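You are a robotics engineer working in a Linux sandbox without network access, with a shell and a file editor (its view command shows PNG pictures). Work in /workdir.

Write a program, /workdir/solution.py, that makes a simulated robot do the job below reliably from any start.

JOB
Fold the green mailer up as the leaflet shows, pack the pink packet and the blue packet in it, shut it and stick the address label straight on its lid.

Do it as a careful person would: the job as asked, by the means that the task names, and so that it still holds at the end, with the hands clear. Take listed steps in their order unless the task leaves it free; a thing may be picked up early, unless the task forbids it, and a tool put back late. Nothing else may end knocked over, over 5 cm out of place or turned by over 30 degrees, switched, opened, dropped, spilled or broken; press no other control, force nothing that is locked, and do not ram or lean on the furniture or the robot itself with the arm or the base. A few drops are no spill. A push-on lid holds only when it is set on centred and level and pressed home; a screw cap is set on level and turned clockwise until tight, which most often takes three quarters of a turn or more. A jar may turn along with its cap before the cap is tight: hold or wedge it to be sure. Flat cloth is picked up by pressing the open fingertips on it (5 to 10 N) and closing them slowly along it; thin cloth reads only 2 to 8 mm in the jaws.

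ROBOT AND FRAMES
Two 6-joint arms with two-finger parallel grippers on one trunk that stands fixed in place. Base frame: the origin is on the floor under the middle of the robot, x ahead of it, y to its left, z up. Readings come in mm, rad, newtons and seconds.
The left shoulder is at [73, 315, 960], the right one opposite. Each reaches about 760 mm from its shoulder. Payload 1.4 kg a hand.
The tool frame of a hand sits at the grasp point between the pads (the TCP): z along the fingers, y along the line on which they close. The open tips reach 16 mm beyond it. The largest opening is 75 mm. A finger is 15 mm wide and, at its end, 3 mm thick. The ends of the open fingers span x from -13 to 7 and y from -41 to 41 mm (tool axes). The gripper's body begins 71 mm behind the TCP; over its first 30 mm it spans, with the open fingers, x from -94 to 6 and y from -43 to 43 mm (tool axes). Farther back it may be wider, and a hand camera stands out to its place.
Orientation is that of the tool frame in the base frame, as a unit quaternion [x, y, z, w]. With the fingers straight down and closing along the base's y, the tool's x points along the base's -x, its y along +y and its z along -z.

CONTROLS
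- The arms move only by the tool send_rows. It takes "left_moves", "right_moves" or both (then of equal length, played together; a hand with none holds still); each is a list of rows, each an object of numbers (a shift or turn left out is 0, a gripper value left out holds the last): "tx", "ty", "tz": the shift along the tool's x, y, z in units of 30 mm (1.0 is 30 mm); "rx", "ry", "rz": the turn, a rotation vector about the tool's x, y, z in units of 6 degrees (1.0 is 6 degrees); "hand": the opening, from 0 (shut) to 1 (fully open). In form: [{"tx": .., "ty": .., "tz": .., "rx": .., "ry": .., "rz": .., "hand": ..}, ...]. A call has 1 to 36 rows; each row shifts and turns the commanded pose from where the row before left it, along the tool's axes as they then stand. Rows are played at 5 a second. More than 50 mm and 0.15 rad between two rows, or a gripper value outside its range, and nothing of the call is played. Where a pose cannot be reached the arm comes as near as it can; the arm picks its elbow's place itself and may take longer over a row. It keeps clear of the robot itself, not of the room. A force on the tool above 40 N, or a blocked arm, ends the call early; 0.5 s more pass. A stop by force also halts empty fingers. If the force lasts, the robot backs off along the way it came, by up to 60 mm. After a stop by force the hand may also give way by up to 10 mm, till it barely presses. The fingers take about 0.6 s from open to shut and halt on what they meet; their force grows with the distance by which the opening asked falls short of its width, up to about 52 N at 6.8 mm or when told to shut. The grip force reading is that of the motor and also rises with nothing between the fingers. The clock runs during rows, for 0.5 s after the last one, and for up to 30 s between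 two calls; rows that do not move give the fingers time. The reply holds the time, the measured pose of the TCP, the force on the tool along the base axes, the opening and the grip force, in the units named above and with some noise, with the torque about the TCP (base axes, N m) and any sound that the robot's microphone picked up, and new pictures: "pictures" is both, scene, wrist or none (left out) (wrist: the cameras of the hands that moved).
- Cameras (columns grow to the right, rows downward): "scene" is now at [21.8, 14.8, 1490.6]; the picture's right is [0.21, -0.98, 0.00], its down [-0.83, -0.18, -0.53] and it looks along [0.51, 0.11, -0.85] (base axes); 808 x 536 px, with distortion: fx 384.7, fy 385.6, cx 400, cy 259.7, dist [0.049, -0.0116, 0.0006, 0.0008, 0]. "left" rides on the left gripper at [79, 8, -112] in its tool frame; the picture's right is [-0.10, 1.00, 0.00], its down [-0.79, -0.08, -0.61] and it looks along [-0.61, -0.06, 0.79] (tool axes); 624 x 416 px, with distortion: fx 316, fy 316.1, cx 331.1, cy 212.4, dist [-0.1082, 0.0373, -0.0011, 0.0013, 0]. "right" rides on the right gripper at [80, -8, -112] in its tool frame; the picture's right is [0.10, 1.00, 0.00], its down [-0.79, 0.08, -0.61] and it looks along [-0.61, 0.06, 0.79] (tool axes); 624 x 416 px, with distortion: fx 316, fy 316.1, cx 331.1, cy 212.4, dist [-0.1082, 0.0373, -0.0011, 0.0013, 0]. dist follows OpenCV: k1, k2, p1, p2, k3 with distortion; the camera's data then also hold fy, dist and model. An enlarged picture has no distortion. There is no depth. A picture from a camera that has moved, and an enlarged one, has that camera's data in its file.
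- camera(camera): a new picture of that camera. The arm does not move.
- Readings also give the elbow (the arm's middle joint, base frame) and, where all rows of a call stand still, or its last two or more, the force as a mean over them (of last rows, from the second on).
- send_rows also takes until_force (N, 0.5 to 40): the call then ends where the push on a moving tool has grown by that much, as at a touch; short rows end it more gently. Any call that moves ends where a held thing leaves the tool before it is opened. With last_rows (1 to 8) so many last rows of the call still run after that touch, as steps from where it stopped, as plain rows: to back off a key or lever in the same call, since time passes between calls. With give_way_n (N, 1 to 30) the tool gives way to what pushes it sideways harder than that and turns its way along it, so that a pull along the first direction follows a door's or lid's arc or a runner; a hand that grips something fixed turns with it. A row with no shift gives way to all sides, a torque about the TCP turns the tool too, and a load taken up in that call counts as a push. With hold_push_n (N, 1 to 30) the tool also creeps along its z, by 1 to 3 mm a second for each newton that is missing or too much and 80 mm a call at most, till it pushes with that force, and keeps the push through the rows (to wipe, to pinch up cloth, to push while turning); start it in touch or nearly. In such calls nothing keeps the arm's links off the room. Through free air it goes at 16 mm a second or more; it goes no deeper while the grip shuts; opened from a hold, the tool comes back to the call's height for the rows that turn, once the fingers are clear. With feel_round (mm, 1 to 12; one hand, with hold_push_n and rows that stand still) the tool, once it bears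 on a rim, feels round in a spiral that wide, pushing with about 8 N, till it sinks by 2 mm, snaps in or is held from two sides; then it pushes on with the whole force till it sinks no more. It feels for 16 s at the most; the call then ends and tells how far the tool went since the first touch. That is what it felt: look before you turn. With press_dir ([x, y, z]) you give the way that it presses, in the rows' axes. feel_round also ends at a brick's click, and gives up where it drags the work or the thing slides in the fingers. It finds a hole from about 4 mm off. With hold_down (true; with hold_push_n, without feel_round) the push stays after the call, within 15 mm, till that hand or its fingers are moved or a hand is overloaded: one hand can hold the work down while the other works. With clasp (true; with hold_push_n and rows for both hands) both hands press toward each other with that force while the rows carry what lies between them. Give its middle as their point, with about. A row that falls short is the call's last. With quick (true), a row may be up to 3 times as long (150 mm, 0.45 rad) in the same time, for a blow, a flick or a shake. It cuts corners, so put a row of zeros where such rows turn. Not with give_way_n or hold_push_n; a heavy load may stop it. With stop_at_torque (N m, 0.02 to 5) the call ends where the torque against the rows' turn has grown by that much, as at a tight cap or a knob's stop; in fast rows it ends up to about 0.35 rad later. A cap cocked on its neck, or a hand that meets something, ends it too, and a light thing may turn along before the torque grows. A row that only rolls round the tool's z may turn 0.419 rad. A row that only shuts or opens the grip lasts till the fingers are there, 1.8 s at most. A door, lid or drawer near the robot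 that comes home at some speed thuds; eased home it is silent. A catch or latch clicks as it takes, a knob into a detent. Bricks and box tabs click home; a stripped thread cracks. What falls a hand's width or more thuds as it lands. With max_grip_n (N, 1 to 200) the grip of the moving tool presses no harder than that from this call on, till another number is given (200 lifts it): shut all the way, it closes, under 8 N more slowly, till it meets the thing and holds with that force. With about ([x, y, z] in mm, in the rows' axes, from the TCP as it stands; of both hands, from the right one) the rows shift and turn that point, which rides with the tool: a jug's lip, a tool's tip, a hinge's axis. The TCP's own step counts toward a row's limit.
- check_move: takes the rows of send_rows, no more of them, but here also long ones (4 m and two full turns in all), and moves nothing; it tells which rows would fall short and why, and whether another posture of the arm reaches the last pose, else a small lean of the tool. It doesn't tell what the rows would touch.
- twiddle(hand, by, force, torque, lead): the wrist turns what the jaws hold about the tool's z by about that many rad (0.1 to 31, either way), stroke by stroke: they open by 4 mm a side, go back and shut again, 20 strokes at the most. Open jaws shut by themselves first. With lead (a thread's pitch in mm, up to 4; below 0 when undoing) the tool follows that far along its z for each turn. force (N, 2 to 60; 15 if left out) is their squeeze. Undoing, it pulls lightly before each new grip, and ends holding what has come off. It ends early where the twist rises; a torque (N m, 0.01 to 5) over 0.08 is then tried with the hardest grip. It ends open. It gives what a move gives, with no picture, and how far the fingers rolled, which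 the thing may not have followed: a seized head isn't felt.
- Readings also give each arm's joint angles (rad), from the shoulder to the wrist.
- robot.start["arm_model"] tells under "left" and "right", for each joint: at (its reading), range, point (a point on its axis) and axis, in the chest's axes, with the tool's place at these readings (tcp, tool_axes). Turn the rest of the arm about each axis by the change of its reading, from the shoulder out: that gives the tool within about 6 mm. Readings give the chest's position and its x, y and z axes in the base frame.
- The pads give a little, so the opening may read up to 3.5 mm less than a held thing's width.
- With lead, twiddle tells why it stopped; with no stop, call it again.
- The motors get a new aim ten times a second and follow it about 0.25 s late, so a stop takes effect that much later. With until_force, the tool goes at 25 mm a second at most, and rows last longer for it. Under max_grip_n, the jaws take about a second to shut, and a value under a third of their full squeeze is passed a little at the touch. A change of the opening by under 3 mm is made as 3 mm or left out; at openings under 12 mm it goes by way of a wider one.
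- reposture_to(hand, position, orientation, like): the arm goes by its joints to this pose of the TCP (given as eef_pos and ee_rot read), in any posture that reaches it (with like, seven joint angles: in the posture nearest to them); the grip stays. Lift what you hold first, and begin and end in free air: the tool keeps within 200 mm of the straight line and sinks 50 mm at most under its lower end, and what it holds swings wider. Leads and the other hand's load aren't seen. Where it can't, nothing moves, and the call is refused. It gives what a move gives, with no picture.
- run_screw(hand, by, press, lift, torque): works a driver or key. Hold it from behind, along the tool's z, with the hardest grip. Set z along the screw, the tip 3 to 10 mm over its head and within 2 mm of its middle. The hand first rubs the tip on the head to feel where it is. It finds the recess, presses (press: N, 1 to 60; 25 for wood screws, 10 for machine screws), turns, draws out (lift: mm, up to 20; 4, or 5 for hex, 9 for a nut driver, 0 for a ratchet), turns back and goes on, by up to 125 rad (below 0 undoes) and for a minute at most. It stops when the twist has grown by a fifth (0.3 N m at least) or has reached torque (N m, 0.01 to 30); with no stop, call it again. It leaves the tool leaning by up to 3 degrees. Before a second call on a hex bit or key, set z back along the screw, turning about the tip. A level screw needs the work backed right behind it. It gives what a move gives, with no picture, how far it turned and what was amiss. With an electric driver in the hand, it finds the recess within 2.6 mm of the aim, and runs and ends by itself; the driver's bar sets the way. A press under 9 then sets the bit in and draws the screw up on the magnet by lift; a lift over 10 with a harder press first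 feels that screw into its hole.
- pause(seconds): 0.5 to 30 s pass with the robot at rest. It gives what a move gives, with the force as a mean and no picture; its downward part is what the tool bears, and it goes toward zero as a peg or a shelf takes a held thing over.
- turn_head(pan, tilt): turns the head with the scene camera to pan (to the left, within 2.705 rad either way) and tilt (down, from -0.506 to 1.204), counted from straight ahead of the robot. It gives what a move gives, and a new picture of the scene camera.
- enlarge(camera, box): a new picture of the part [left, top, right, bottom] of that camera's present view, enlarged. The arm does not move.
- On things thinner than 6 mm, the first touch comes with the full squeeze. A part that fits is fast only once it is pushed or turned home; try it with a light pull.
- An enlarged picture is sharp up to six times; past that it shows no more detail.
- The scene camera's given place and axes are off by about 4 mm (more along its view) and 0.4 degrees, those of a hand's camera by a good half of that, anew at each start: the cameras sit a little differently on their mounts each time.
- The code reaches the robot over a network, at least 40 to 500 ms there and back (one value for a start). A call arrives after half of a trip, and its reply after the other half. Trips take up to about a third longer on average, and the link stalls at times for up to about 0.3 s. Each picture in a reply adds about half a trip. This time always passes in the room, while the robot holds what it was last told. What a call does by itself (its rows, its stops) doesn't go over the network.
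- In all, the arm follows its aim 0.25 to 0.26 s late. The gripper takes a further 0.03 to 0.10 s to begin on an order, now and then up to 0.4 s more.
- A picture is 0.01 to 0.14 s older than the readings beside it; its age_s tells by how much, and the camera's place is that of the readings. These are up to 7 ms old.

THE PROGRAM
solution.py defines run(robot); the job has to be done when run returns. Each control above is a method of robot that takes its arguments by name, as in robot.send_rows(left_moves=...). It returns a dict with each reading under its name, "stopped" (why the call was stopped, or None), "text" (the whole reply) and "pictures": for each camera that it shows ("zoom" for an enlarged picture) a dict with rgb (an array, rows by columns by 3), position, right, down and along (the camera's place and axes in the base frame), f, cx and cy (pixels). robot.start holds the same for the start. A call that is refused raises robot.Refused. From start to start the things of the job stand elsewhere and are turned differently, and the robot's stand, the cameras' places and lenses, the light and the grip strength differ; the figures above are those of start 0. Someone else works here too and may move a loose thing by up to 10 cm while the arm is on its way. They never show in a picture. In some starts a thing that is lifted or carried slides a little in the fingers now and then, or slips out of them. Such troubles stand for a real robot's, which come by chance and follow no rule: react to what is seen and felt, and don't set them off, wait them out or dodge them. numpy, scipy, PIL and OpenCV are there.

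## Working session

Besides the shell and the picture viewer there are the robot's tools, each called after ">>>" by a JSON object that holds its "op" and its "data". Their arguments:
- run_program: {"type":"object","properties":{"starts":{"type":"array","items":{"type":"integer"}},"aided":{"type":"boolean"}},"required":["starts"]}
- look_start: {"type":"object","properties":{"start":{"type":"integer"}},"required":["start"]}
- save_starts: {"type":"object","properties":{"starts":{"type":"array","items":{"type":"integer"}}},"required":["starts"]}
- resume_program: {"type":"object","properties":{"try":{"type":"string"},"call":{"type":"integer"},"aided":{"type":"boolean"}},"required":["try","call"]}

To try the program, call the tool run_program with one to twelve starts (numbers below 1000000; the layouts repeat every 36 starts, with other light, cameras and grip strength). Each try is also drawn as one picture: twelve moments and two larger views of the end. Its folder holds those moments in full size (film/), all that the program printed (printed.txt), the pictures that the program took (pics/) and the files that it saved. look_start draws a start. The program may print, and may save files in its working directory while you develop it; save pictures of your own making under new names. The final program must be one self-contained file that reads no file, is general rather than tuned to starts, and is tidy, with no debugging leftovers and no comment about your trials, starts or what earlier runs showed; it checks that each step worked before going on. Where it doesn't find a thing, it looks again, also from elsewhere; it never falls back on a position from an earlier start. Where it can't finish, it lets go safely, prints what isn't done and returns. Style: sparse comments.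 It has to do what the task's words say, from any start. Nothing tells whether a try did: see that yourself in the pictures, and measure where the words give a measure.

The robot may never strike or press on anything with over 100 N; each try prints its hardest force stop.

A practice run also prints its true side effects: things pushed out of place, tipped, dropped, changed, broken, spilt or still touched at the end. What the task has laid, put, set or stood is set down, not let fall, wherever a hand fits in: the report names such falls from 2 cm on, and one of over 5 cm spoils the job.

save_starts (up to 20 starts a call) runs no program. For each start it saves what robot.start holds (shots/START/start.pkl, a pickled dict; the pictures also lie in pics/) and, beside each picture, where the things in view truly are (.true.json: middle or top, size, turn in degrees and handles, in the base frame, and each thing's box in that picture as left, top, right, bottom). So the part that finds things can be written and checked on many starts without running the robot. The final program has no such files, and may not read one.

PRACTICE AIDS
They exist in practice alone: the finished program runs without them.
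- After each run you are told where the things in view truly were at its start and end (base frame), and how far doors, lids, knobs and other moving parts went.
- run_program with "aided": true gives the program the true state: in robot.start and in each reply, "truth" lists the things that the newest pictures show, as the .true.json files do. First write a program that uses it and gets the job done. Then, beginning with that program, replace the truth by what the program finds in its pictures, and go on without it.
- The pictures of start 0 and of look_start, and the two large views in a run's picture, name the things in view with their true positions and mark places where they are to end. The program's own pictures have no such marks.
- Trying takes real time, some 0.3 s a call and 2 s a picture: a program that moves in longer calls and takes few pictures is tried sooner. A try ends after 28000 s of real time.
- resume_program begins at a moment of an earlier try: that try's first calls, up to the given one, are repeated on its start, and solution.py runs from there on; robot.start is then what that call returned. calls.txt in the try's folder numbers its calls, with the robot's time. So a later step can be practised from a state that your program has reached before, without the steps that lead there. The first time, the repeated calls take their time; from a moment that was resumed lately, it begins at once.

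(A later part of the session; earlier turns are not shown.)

>>> {"op": "resume_program", "data": {"try": "runs/083_start12", "call": 633, "aided": true}}

```text
start 12: the program ran to its end; ended at 1615 s after 79 calls; force stops 0; side effects: none; picture: runs/089_start12/film.png
truly, at the start (base frame, mm): green mailer middle [393.0, -107.0, 741.0], turned -57.0 degrees; pink packet middle [340.0, 386.0, 749.0], turned 166.0 degrees; green mailer inside top [396.0, -105.0, 743.0], turned -57.0 degrees; blue packet middle [467.0, 262.0, 749.0], turned -14.0 degrees; address label middle [540.0, -362.0, 815.0], turned -64.0 degrees; green mailer front wall middle [317.0, -156.0, 741.0], turned to 0.0 degrees (shut 90.0, open 0.0); green mailer left front ear middle [257.0, -62.0, 741.0], turned to -0.0 degrees (shut 90.0, open 0.0); green mailer left inner wall middle [289.0, 52.0, 741.0], turned to 0.0 degrees (shut 90.0, open 0.0); green mailer left wall top middle [308.0, 23.0, 741.0], turned to 0.0 degrees (shut 90.0, open 0.0); green mailer left outer wall middle [327.0, -6.0, 741.0], turned to -0.0 degrees (shut 90.0, open 0.0); green mailer left back ear middle [406.0, 35.0, 741.0], turned to 0.0 degrees (shut 90.0, open 0.0); green mailer right front ear middle [379.0, -249.0, 741.0], turned to -0.0 degrees (shut 90.0, open 0.0); green mailer right outer wall middle [458.0, -207.0, 741.0], turned to -0.0 degrees (shut 90.0, open 0.0); green mailer back wall middle [469.0, -57.0, 741.0], turned to -0.0 degrees (shut 90.0, open 0.0); green mailer left lid wing middle [489.0, 76.0, 741.0], turned to 0.0 degrees (shut 90.0, open 0.0); green mailer right wall top middle [477.0, -236.0, 741.0], turned to 0.0 degrees (shut 90.0, open 0.0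)
truly, at the end (base frame, mm): green mailer middle [354.0, -202.0, 741.0], turned -85.0 degrees; pink packet middle [367.0, -232.0, 752.0], turned -176.0 degrees; address label middle [540.0, -362.0, 815.0], turned -64.0 degrees; green mailer right wall top middle [362.0, -287.0, 805.0], turned to 89.7 degrees (shut 90.0, open 0.0); green mailer right front ear middle [329.0, -290.0, 772.0], turned to 89.5 degrees (shut 90.0, open 0.0); green mailer right outer wall middle [362.0, -291.0, 773.0], turned to 89.6 degrees (shut 90.0, open 0.0); green mailer right lid wing middle [361.0, -274.0, 779.0], turned to 103.0 degrees (shut 90.0, open 0.0); green mailer right inner wall middle [361.0, -283.0, 774.0], turned to 89.7 degrees (shut 90.0, open 0.0); green mailer lid middle [354.0, -202.0, 802.0], turned to 91.5 degrees (shut 90.0, open 0.0); green mailer front wall middle [294.0, -208.0, 773.0], turned to 89.4 degrees (shut 90.0, open 0.0); green mailer tuck flap middle [298.0, -208.0, 772.0], turned to 88.1 degrees (shut 90.0, open 0.0); teal swab middle [438.0, -551.0, 755.0], turned -1.0 degrees; teal swab middle [437.0, -576.0, 755.0], turned -1.0 degrees; oil stained swab middle [436.0, -601.0, 755.0], turned -1.0 degrees; green mailer back wall middle [412.0, -197.0, 773.0], turned to 90.8 degrees (shut 90.0, open 0.0); teal swab middle [436.0, -626.0, 755.0], turned -1.0 degrees
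truly, parts that move: green mailer front wall turns from 90 (shut) to 0 (open) degrees: 0 at the start, 0 to 90.5 on the way, 89.4 at the end; green mailer left front ear turns from 90 (shut) to 0 (open) degrees: -0 at the start, -0 to 89.5 on the way, 89.5 at the end; green mailer left inner wall turns from 90 (shut) to 0 (open) degrees: 0 at the start, 0 to 88.4 on the way, 88.4 at the end; green mailer left wall top turns from 90 (shut) to 0 (open) degrees: 0 at the start, 0 to 90.9 on the way, 90.9 at the end; green mailer left outer wall turns from 90 (shut) to 0 (open) degrees: -0 at the start, -0 to 89.6 on the way, 89.6 at the end; green mailer left back ear turns from 90 (shut) to 0 (open) degrees: 0 at the start, 0 to 0 on the way, 0 at the end; green mailer right front ear turns from 90 (shut) to 0 (open) degrees: -0 at the start, -0 to 89.5 on the way, 89.5 at the end; green mailer right outer wall turns from 90 (shut) to 0 (open) degrees: -0 at the start, -0 to 89.6 on the way, 89.6 at the end
```

```bash
cd /workdir; cat runs/089_start12/log.txt | sed 's/[LR]w=10[23] //g; s/open.*//' | cut -c1-130 | sed -n '2p;22,80p'
```

```text
  plan shut the lid [16, 27, -23, 55, 18, 96] {}
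* s010 g [382, -192, 741] -80 lid=47 tuck=78 
     r miss [-2.1 -0.8 -0.9] F [1.5 0.3 0. ] extra [-1. -1.] read [ 1.9 -1.3  0.6]
* s011 g [382, -192, 741] -80 lid=47 tuck=78 
* s012 tuck [376, -193, 741] -79 lid=50 
     r miss [-9.2  4.  -0.7] F [1.5 3.5 0. ] extra [-1.6] read [-0.3  5.8  0. ]
* s013 g [376, -193, 741] -79 lid=54 tuck=114 
     r miss [-4.3  3.7 -0.7] F [1.5 3.5 0. ] extra [-2.4] read [0.5 4.8 1.2]
* s014 g [376, -193, 741] -79 lid=51 tuck=115 
     r miss [-2.3  3.9 -0.7] F [1.5 3.5 0. ] extra [-2.8] read [-0.1  4.2  0.5]
* s015 g [376, -193, 741] -79 lid=50 tuck=115 
     r miss [-1.1  3.3 -0.6] F [2.2 3.5 0. ] extra [-3.] read [ 1.6  5.3 -0.2]
* s016 g [376, -193, 742] -79 lid=55 tuck=115 
     r miss [-1.8  2.8 -1.4] F [3.1 3.6 0. ] extra [-3.4] read [ 1.9  4.3 -0.1]
* s017 g [376, -192, 741] -79 lid=62 tuck=115 
     r miss [-0.1  2.8 -0.5] F [3.4 3.6 0. ] extra [-3.5] read [3.3 4.  0.7]
* s018 g [377, -192, 741] -79 lid=67 tuck=115 
     r miss [ 3.4 -0.6 -0.7] F [3.3 3.5 0. ] extra [-2.5] read [6.8 5.8 1.1]
* s019 g [377, -192, 742] -79 lid=70 tuck=115 
     r miss [ 3.1 -2.8 -0.7] F [3.3 3.5 0. ] extra [-1.5] read [5.5 9.3 0.3]
* s020 g [377, -192, 743] -79 tilt 2 lid=72 tuck=115 
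     r miss [ 2.2 -5.5 -1.1] F [3.3 3.5 0. ] extra [-0.9] read [5.6 9.2 0.5]
* s021 g [377, -192, 746] -79 tilt 4 lid=75 tuck=115 
     r miss [ 2.3 -5.6 -0.9] F [3.3 3.5 0. ] extra [-0.2] read [5.5 8.2 0.5]
* s022 g [377, -192, 745] -79 tilt 4 lid=75 tuck=115 
     r miss [ 2.1 -5.4 -0.4] F [3.3 3.5 0. ] extra [0.4] read [5.3 6.2 0.9]
* s023 g [378, -192, 745] -78 tilt 4 lid=75 tuck=115 
     r miss [ 0.2 -5.  -0. ] F [3.3 3.5 0. ] extra [0.5] read [ 5.9  6.5 -0.2]
* s024 g [378, -192, 745] -78 tilt 3 lid=78 tuck=115 
* s025 tuck [378, -192, 745] -78 tilt 3 lid=78 tuck=115 
* s026 free [358, -201, 741] -84 lid=64 tuck=102 
     r miss [-8.5 -2.6  0.4] F [ 3.9 -0.8 -0. ] extra [-2.3  1. ] read [ 1.6 -1.4 -1.5]
* s027 g [353, -203, 741] -85 lid=82 tuck=97 
     r miss [-9.3 -3.5 -0.2] F [ 3.9 -0.8 -0. ] extra [-4.7  2. ] read [0.7 2.5 0.5]
* s028 g [353, -203, 741] -85 lid=82 tuck=97 
     r miss [-8.7 -3.8 -1.1] F [ 3.9 -0.8 -0. ] extra [-6.   2.7] read [-0.2  1.4  0. ]
* s029 g [353, -203, 741] -85 lid=82 tuck=97 
     r miss [-2.1 -2.1 -1.2] F [ 4.  -0.4 -0. ] extra [-6.   2.6] read [ 2.1 -0.   0.1]
* s030 g [353, -203, 741] -85 lid=83 tuck=96 
     r miss [-0.  -1.4 -1. ] F [ 4.  -0.1 -0. ] extra [-5.7  2.2] read [2.4 1.  0.3]
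* s031 g [353, -203, 741] -85 
* s032 pressed [353, -203, 741] -85 
  home [3. 0. 3.] [-4. -1. 17.]
  look s033 244 41 [355, -201, 740] -84 true [354, -202, 741] -85 Rw=103(90)
== 21 take the label | call 711 t 1611.0 real 314 cpu 2
UNTIL
```

```bash
cd /workdir && ls src && wc -l src/* && cat build.py
```

```text
arrange.py
blank.py
cal25.py
core.py
dev.py
dev2.py
dev3.py
e1.py
e10.py
e11.py
e12.py
e2.py
e3.py
e4.py
e5.py
e6.py
e7.py
e8.py
e9.py
ex.py
f1.py
fold.py
g1.py
g2.py
g3.py
h1.py
h2.py
k1.py
label.py
lid.py
main.py
mover.py
pack.py
plan.py
shape.py
sight.py
survey.py
t0.py
x1.py
x2.py
   193 src/arrange.py
    80 src/blank.py
     5 src/cal25.py
   348 src/core.py
    74 src/dev.py
    79 src/dev2.py
   102 src/dev3.py
    15 src/e1.py
    44 src/e10.py
    23 src/e11.py
    52 src/e12.py
    20 src/e2.py
    22 src/e3.py
    29 src/e4.py
    57 src/e5.py
    13 src/e6.py
    35 src/e7.py
    18 src/e8.py
    23 src/e9.py
    82 src/ex.py
    14 src/f1.py
   310 src/fold.py
    21 src/g1.py
     6 src/g2.py
    30 src/g3.py
    21 src/h1.py
    20 src/h2.py
    20 src/k1.py
   105 src/label.py
   189 src/lid.py
    77 src/main.py
   178 src/mover.py
    97 src/pack.py
   101 src/plan.py
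    63 src/shape.py
   244 src/sight.py
   223 src/survey.py
    39 src/t0.py
     1 src/x1.py
    19 src/x2.py
  3092 total
"""build.py [extra parts] [@RUN[.start]:checkpoint ...] [-until] [limit=SECONDS]"""
import sys,glob,pickle
MAIN='core blank shape plan sight mover survey pack arrange fold lid label main'.split()
A=sys.argv[1:]; parts=MAIN+['dev3']+[a for a in A if a[0] not in '@-' and '=' not in a]; until=[a[1:] for a in A if a[0]=='-']; R={}
opt=dict(a.split('=') for a in A if '=' in a)
for a in A:
    if a[0]=='@':
        run,ck=a[1:].split(':'); run,_,start=run.partition('.'); d=glob.glob(f'/workdir/runs/{int(run):03d}_start{start or "*"}')[0]
        R[start]=(int(run),ck); print('resume',d,'call',pickle.load(open(f'{d}/ck_{ck}.pkl','rb'))[0])
s='\n\n'.join(open(f'/workdir/src/{n}.py').read() for n in parts)+f'\nRESUME={R!r}\nUNTIL={until[0] if until else None!r}\nLIMIT={opt.get("limit",6000)}\n'
open(opt.get('out','/workdir/solution.py'),'w').write(s)
```

```bash
cd /workdir && cat dryall.sh && cat sum.sh && cat show.sh && (sh dryall.sh 24 25 > tmp/dry_a.txt 2>&1 &) ; cat src/core.py
```

```text
# dryall.sh [layouts]: dry runs in parallel, prints the last line of each
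mkdir -p /workdir/tmp/dry; cd /workdir; L=${@:-$(seq 0 35)}
echo $L | tr ' ' '\n' | xargs -P $(nproc) -I{} sh -c 'timeout 550 python3 dry.py {} > tmp/dry/{}.txt 2>&1'
for i in $L; do echo "$i: $(grep -c elsewhere tmp/dry/$i.txt) $(tail -1 tmp/dry/$i.txt | cut -c1-130)"; done
# sum.sh RUN: per start, the failures and how it ended
for d in $(ls -d /workdir/runs/$(printf %03d $1)_start* | sort -t t -k3 -n); do echo "$(basename $d | cut -d_ -f2): $(awk '/^==/{split($0,a,"|"); s=substr(a[1],4); t=a[2]} /^FAILED/{printf "[%s> %s] ", s, substr($0,8,60)} /^(DONE|UNTIL|GAVE|CRASH)/{printf "%s @%s%s", substr($0,1,40), s, t}' $d/log.txt)"; done
# show.sh RUN START FROM [TO] [all]: log of steps FROM..TO
awk -v a=$3 -v b=${4:-$3} '/^==/{n=$2} n>=a&&n<=b' /workdir/runs/$(printf %03d $1)_start$2/log.txt | grep -v '^!! [0-9.]* stops so far[^|]*$' | ( [ -n "$5" ] && cat || grep -v "^     [lr] miss" ) | sed 's/stops so far[^|]*| //; s/; the commanded pose is now.*//' | cut -c1-${W:-200}
import math
import re
from collections import Counter, namedtuple
from contextlib import suppress
from functools import cached_property, lru_cache, partial

import cv2
import numpy as np
from scipy.optimize import approx_fprime, least_squares
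from scipy.sparse.csgraph import dijkstra
from scipy.spatial import ConvexHull
from scipy.spatial.transform import Rotation

TABLE = 740.0
DOWN = np.diag([-1.0, 1.0, -1.0])
Q_LOW = np.array([-2.58, -1.535, 0.035, -1.535, 0.035, -2.059])
Q_HIGH = np.array([3.01, 2.059, 3.054, 1.535, 3.106, 2.059])
LAG = np.radians([0.17, 0.5, 0.36, 0.23, 0.34, 0.3])
STIFFNESS = np.array([80.0, 80.0, 80.0, 10.0, 10.0, 10.0])
FLEX = np.radians([0.04, 0.04, 0.04, 0.33, 0.35, 0.1])
TIP = np.array([1.0, 0.0, 14.5])
PALM = np.array([6.0, 0.0, -71.0])
UP = np.array([0.0, 0.0, 1.0])
NONE = np.zeros(3)
WIDEST = 75.0


class Failed(Exception):
    pass


class NoRoom(Failed):
    pass


def sin(degrees):
    return math.sin(math.radians(degrees))


def cos(degrees):
    return math.cos(math.radians(degrees))


def cross(a, b):
    return np.array([a[1] * b[2] - a[2] * b[1], a[2] * b[0] - a[0] * b[2], a[0] * b[1] - a[1] * b[0]])


def unit(v):
    v = np.asarray(v, float)
    return v / np.linalg.norm(v, axis=-1, keepdims=True)


def rot_x(a):
    c, s = math.cos(a), math.sin(a)
    return np.array([[1, 0, 0], [0, c, -s], [0, s, c]])


def rot_y(a):
    c, s = math.cos(a), math.sin(a)
    return np.array([[c, 0, s], [0, 1, 0], [-s, 0, c]])


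def rot_z(a):
    c, s = math.cos(a), math.sin(a)
    return np.array([[c, -s, 0], [s, c, 0], [0, 0, 1]])


def rot_exp(v):
    return cv2.Rodrigues(np.asarray(v, float))[0]


def rot_log(R):
    return Rotation.from_matrix(R).as_rotvec()


def frame(R=None, p=(0, 0, 0)):
    T = np.eye(4)
    if R is not None:
        T[:3, :3] = R
    T[:3, 3] = p
    return T


def inverse(T):
    return frame(T[:3, :3].T, -T[:3, :3].T @ T[:3, 3])


def apply(T, p):
    return np.asarray(p, float) @ T[:3, :3].T + T[:3, 3]


def nudge(x, about=(0, 0, 0)):
    R = rot_exp(x[3:6])
    return frame(R, x[:3] + np.asarray(about) - R @ about)


def shifted(T, d):
    return frame(T[:3, :3], T[:3, 3] + d)


def blend(A, B, s):
    R = A[:3, :3] @ rot_exp(s * rot_log(A[:3, :3].T @ B[:3, :3]))
    return frame(R, A[:3, 3] + s * (B[:3, 3] - A[:3, 3]))


def gap(A, B):
    c = (np.trace(A[:3, :3].T @ B[:3, :3]) - 1) / 2
    return np.linalg.norm(B[:3, 3] - A[:3, 3]), math.acos(min(1.0, max(-1.0, c)))


def heading(T):
    return math.degrees(math.atan2(T[1, 0], T[0, 0]))


def attitude(yaw=0.0, pitch=0.0, roll=0.0):
    """Fingers down at zero; pitch swings them along the heading, roll to its left (degrees)."""
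    return rot_z(math.radians(yaw)) @ rot_y(-math.radians(pitch)) @ rot_x(math.radians(roll)) @ DOWN


class Arm:
    """Kinematics of one arm, with the errors between its readings and its true pose."""

    def __init__(self, name):
        self.name = name
        self.side = 1 if name == "left" else -1
        self.shoulder = np.array([60.0, 300.0 * self.side, 960.0])
        self.offset = np.zeros(6)
        self.base = np.eye(4)
        self.mount = np.eye(4)
        self.trim = np.zeros(6)
        self.way = np.zeros(6)
        self.lead = np.zeros(6)
        self.grip = 1.0
        self.q = self.aim = self.sent = None

    def links(self, q):
        s = self.side
        yaw = rot_z(-s * q[0])
        shoulder = self.shoulder + yaw @ [20, 0, 0]
        elbow = shoulder + yaw @ rot_y(q[1]) @ [0, 0, 264]
        wrist = elbow + yaw @ rot_y(q[1] + q[2]) @ [-60, 0, 245]
        R = yaw @ rot_y(q[1] + q[2] + q[3] - math.pi)
        knuckle = wrist - 74 * R[:, 2]
        R = R @ rot_x(s * (q[4] - math.pi / 2)) @ rot_z(s * q[5]) @ DOWN
        return frame(R, knuckle + R @ [44, 0, 166.3]), np.array([shoulder, elbow, wrist, knuckle])

    def joints_for(self, T):
        s = self.side
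        d = apply(T, [-44, 0, -166.3]) - self.shoulder
        heading = math.atan2(d[1], d[0])
        M = rot_z(-heading) @ T[:3, :3] @ DOWN
        tilt = math.atan2(M[0, 2], M[2, 2])
        r = math.hypot(d[0], d[1]) - 20 + 74 * math.sin(tilt)
        z = d[2] + 74 * math.cos(tilt)
        reach, fore = math.hypot(r, z), math.hypot(245, 60)
        bend = math.acos(max(-1.0, min(0.995, (reach ** 2 - 264 ** 2 - fore ** 2) / (2 * 264 * fore))))
        q2 = math.atan2(r, z) - math.atan2(fore * math.sin(bend), 264 + fore * math.cos(bend))
        q3 = bend + math.atan2(60, 245)
        return np.array([-s * heading, q2, q3, tilt + math.pi - q2 - q3,
                         math.pi / 2 - s * math.asin(M[1, 2]), s * math.atan2(M[1, 0], M[1, 1])])

    def sag(self, q):
        T, (shoulder, elbow, wrist, knuckle) = self.links(q)
        out = np.array([math.cos(q[0]), -self.side * math.sin(q[0]), 0])
        mass = apply(T, [-35, 0, -105])
        lever = mass - knuckle
        weight = np.array([-lever[1], lever[0], 0]) * 0.00687
        turn = cross([-out[1], out[0], 0], wrist - knuckle) * self.side / 74
        g = np.array([0, (5.5 * elbow + 16.5 * wrist + 3.4 * knuckle + 6.9 * mass - 32.3 * shoulder) @ out / 1000 + 1.4,
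                      0, (5.6 * knuckle + 6.87 * mass - 12.47 * wrist) @ out / 1000,
                      weight @ turn, -self.side * weight @ T[:3, 2]])
        return np.radians(g * [0, 0.04, 0, 0.33, 0.35, 0.1] + np.tanh(g / 0.03) * [0, 0, 0, 0.09, 0.05, 0.15])

    def true_pose(self, q, way=0.0):
        return self.base @ self.links(q + self.offset + self.sag(q) - [0.0023 * way, 0, 0, 0, 0, 0])[0]

    def solve(self, T):
        q = self.joints_for(inverse(self.base) @ T) - self.offset
        return q - self.sag(q)

    def levers(self, q, at=TIP):
        """Joint torques (N m) per newton at a tool point."""
        T, (shoulder, elbow, wrist, knuckle) = self.links(q)
        s, p = self.side, apply(T, at)
        across = np.array([s * math.sin(q[0]), math.cos(q[0]), 0])
        axes = [[0, 0, -s], across, across, across, s * cross(across, wrist - knuckle) / 74, -s * T[:3, 2]]
        return cross(np.transpose(axes), (p - [self.shoulder, shoulder, elbow, wrist, knuckle, knuckle]).T).T / 1000

    def lean(self, q, force, at=TIP):
        """How far the command must lead the joints for the tool point to exert this force."""
        return self.levers(q, at) @ force * (1 / STIFFNESS + FLEX)

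    def give(self, at=TIP):
        """How far (mm) a tool point yields to each newton."""
        J = self.levers(self.q, at)
        return 1000 * J.T @ (J / STIFFNESS[:, None])

    def miss(self, at=TIP):
        return apply(self.goal, at) - apply(self.pose, at)

    def slack(self, q):
        """Distance (rad) to the nearest joint limit."""
        return min((q - Q_LOW).min(), (Q_HIGH - q).min())

    def stretch(self, q):
        """How much farther (mm) the arm could reach."""
        return 64.5 * max(0, q[2] + min(0, self.offset[2]) - 0.24) ** 2

    def at_ease(self, q, slack):
        return self.slack(q) > slack and self.stretch(q) > 3

    def check(self, qs):
        if min(map(self.slack, qs)) < -0.025:
            raise Failed(f"the {self.name} arm does not reach")
        return qs

    @property
    def loaded(self):
        return self.q - FLEX * (self.aim + self.lead - self.q) * STIFFNESS * self.lead.any()

    @property
    def pose(self):
        return self.true_pose(self.loaded, self.way[0])

    @property
    def goal(self):
        return self.true_pose(self.aim)


class Body:
    """The robot, commanded in true poses."""

    clicks = 0

    def __init__(self, robot):
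        self.robot = robot
        self.left, self.right = self.arms = Arm("left"), Arm("right")
        self.take(robot.start)
        for arm in self.arms:
            self.resync(arm)

    def take(self, reply):
        self.reply = reply
        self.clicks += str(reply.get("heard")).count("click")
        for arm in self.arms:
            n = arm.name
            if n + "_eef_pos" not in reply:
                continue
            arm.read = frame(Rotation.from_quat(reply[n + "_ee_rot"]).as_matrix(), reply[n + "_eef_pos"])
            arm.q = np.array(reply[n + "_joint angles"])[[0, 1, 3, 4, 5, 6]]
            arm.force = np.array(reply.get(n + "_mean force", reply[n + "_wrist_force"]))
            arm.opening = reply[n + "_opening"]
        return reply

    def resync(self, arm):
        arm.sent, arm.aim, arm.trim, arm.lead = arm.read.copy(), arm.q.copy(), np.zeros(6), np.zeros(6)

    def relax(self, arm):
        """Make the pose that the hand has reached its commanded one."""
        orientation, joints = Rotation.from_matrix(arm.read[:3, :3]).as_quat(), np.insert(arm.q, 2, 0)
        with suppress(self.robot.Refused):
            self.robot.reposture_to(hand=arm.name, position=arm.read[:3, 3].tolist(), orientation=orientation.tolist(), like=joints.tolist())
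            self.resync(arm)

    def rows(self, arm, steps):
        out = []
        for q, grip, lead in steps:
            arm.way = np.clip(arm.way + (q - arm.aim) / 0.004, -1, 1)
            arm.trim = arm.trim * np.exp(-np.abs(q - arm.aim) / 0.05)
            arm.aim, arm.lead = q, lead
            T = arm.links(q + arm.trim + LAG * arm.way + lead)[0]
            step = inverse(arm.sent) @ T
            arm.sent = T
            values = np.r_[step[:3, 3] / 30, np.degrees(rot_log(step[:3, :3])) / 6]
            row = dict(zip(("tx", "ty", "tz", "rx", "ry", "rz"), values.tolist()))
            if grip is not None:
                row["hand"] = arm.grip = float(grip)
            out.append(row)
        return out

    def parted(self, paths, grips, leads):
        """Each arm's (joints, grip, lead) row by row, with long steps cut up."""
        n = len(next(iter(paths.values())))
        steps = {a: [(a.aim, None, a.lead)] for a in paths}
        for i in range(n):
            ends = {a: (qs[i], leads[a][i] if a in leads else a.lead) for a, qs in paths.items()}
            starts = {a: steps[a][-1] for a in paths}
            sizes = [gap(a.links(starts[a][0] + starts[a][2])[0], a.links(q + lead)[0]) for a, (q, lead) in ends.items()]
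            swings = [np.abs(q - starts[a][0]).max() / 0.2 for a, (q, _) in ends.items()]
            parts = math.ceil(max(1, *swings, *(max(d / 36, turn / 0.11) for d, turn in sizes)))
            for arm, (q, lead) in ends.items():
                q0, _, lead0 = starts[arm]
                grip = grips[arm][i] if np.ndim(grips.get(arm)) else grips.get(arm)
                steps[arm] += [(q0 + (q - q0) * k / parts, grip, lead0 + (lead - lead0) * k / parts)
                               for k in range(1, parts + 1)]
        return {a: rows[1:] for a, rows in steps.items()}

    def play(self, paths, grips=None, leads=None, **options):
        """Play joint paths of equal length, one per arm."""
        steps = self.parted(paths, grips or {}, leads or {})
        count = max(map(len, steps.values()))
        for i in range(0, count, 36):
            moves = {a.name + "_moves": self.rows(a, rows[i:i + 36]) for a, rows in steps.items()}
            reply = self.take(self.robot.send_rows(**moves, **options))
            if reply["stopped"] or "out of reach" in reply["text"]:
                steps = {arm: steps.get(arm, [(arm.aim, None, arm.lead)] * count) for arm in self.arms}
                for arm in self.arms if reply["stopped"] else paths:
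                    self.resync(arm)
                # Card that eases between open jaws ends a call like a lost load; the rest is played on.
                eased = re.search(r"row (\d+).*held thing", reply["text"])
                if not eased:
                    return False
                rest = {arm: list(zip(*rows[i + int(eased[1]) - 1:])) for arm, rows in steps.items()}
                return self.play(*({arm: parts[k] for arm, parts in rest.items()} for k in range(3)), **options)
        return True

    def sweep(self, arm, start, end):
        """A path that is straight in joint space, and slow at both ends."""
        distance, angle = gap(arm.links(start)[0], arm.links(end)[0])
        n = math.ceil(max(np.abs(end - start).max() / 0.1, distance / 32, angle / 0.1, 1))
        speeds = np.r_[0.35, 0.7, np.ones(n - 1), 0.6, 0.3, 0.1]
        return list(start + np.outer(np.cumsum(speeds) / speeds.sum(), end - start))

    def hold(self, arm, rows=1, grip=None, **options):
        return self.play({arm: [arm.aim] * rows}, {arm: grip}, **options)

    def settle(self, *arms, tolerance=1.0, tries=4):
        """Work the joints against their friction until the free hands stand where they were sent."""
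        for _ in range(tries):
            late = [a for a in arms if gap(a.true_pose(a.q), a.goal)[0] > tolerance]
            if not late:
                break
            for arm in late:
                miss = arm.aim - arm.q
                off, way = np.abs(miss) > 0.0012, np.sign(miss)
                further = off & (arm.way * way > 0.9)
                arm.trim = np.clip(np.where(further, arm.trim + 0.8 * miss, arm.trim * np.where(off, 0.5, 1)), -0.02, 0.02)
                arm.way = np.where(off, way, arm.way)
            if not self.play({a: [a.aim] for a in late}):
                raise Failed("a hand is blocked")


def aimed(point, z, x, at=TIP):
    """Pose with the fingers along z, the camera side toward x and the tool point `at` on point."""
    z = unit(z)
    x = unit(np.asarray(x, float) - np.dot(x, z) * z)
    R = np.column_stack([x, cross(z, x), z])
    return frame(R, np.asarray(point, float) - R @ at)
```

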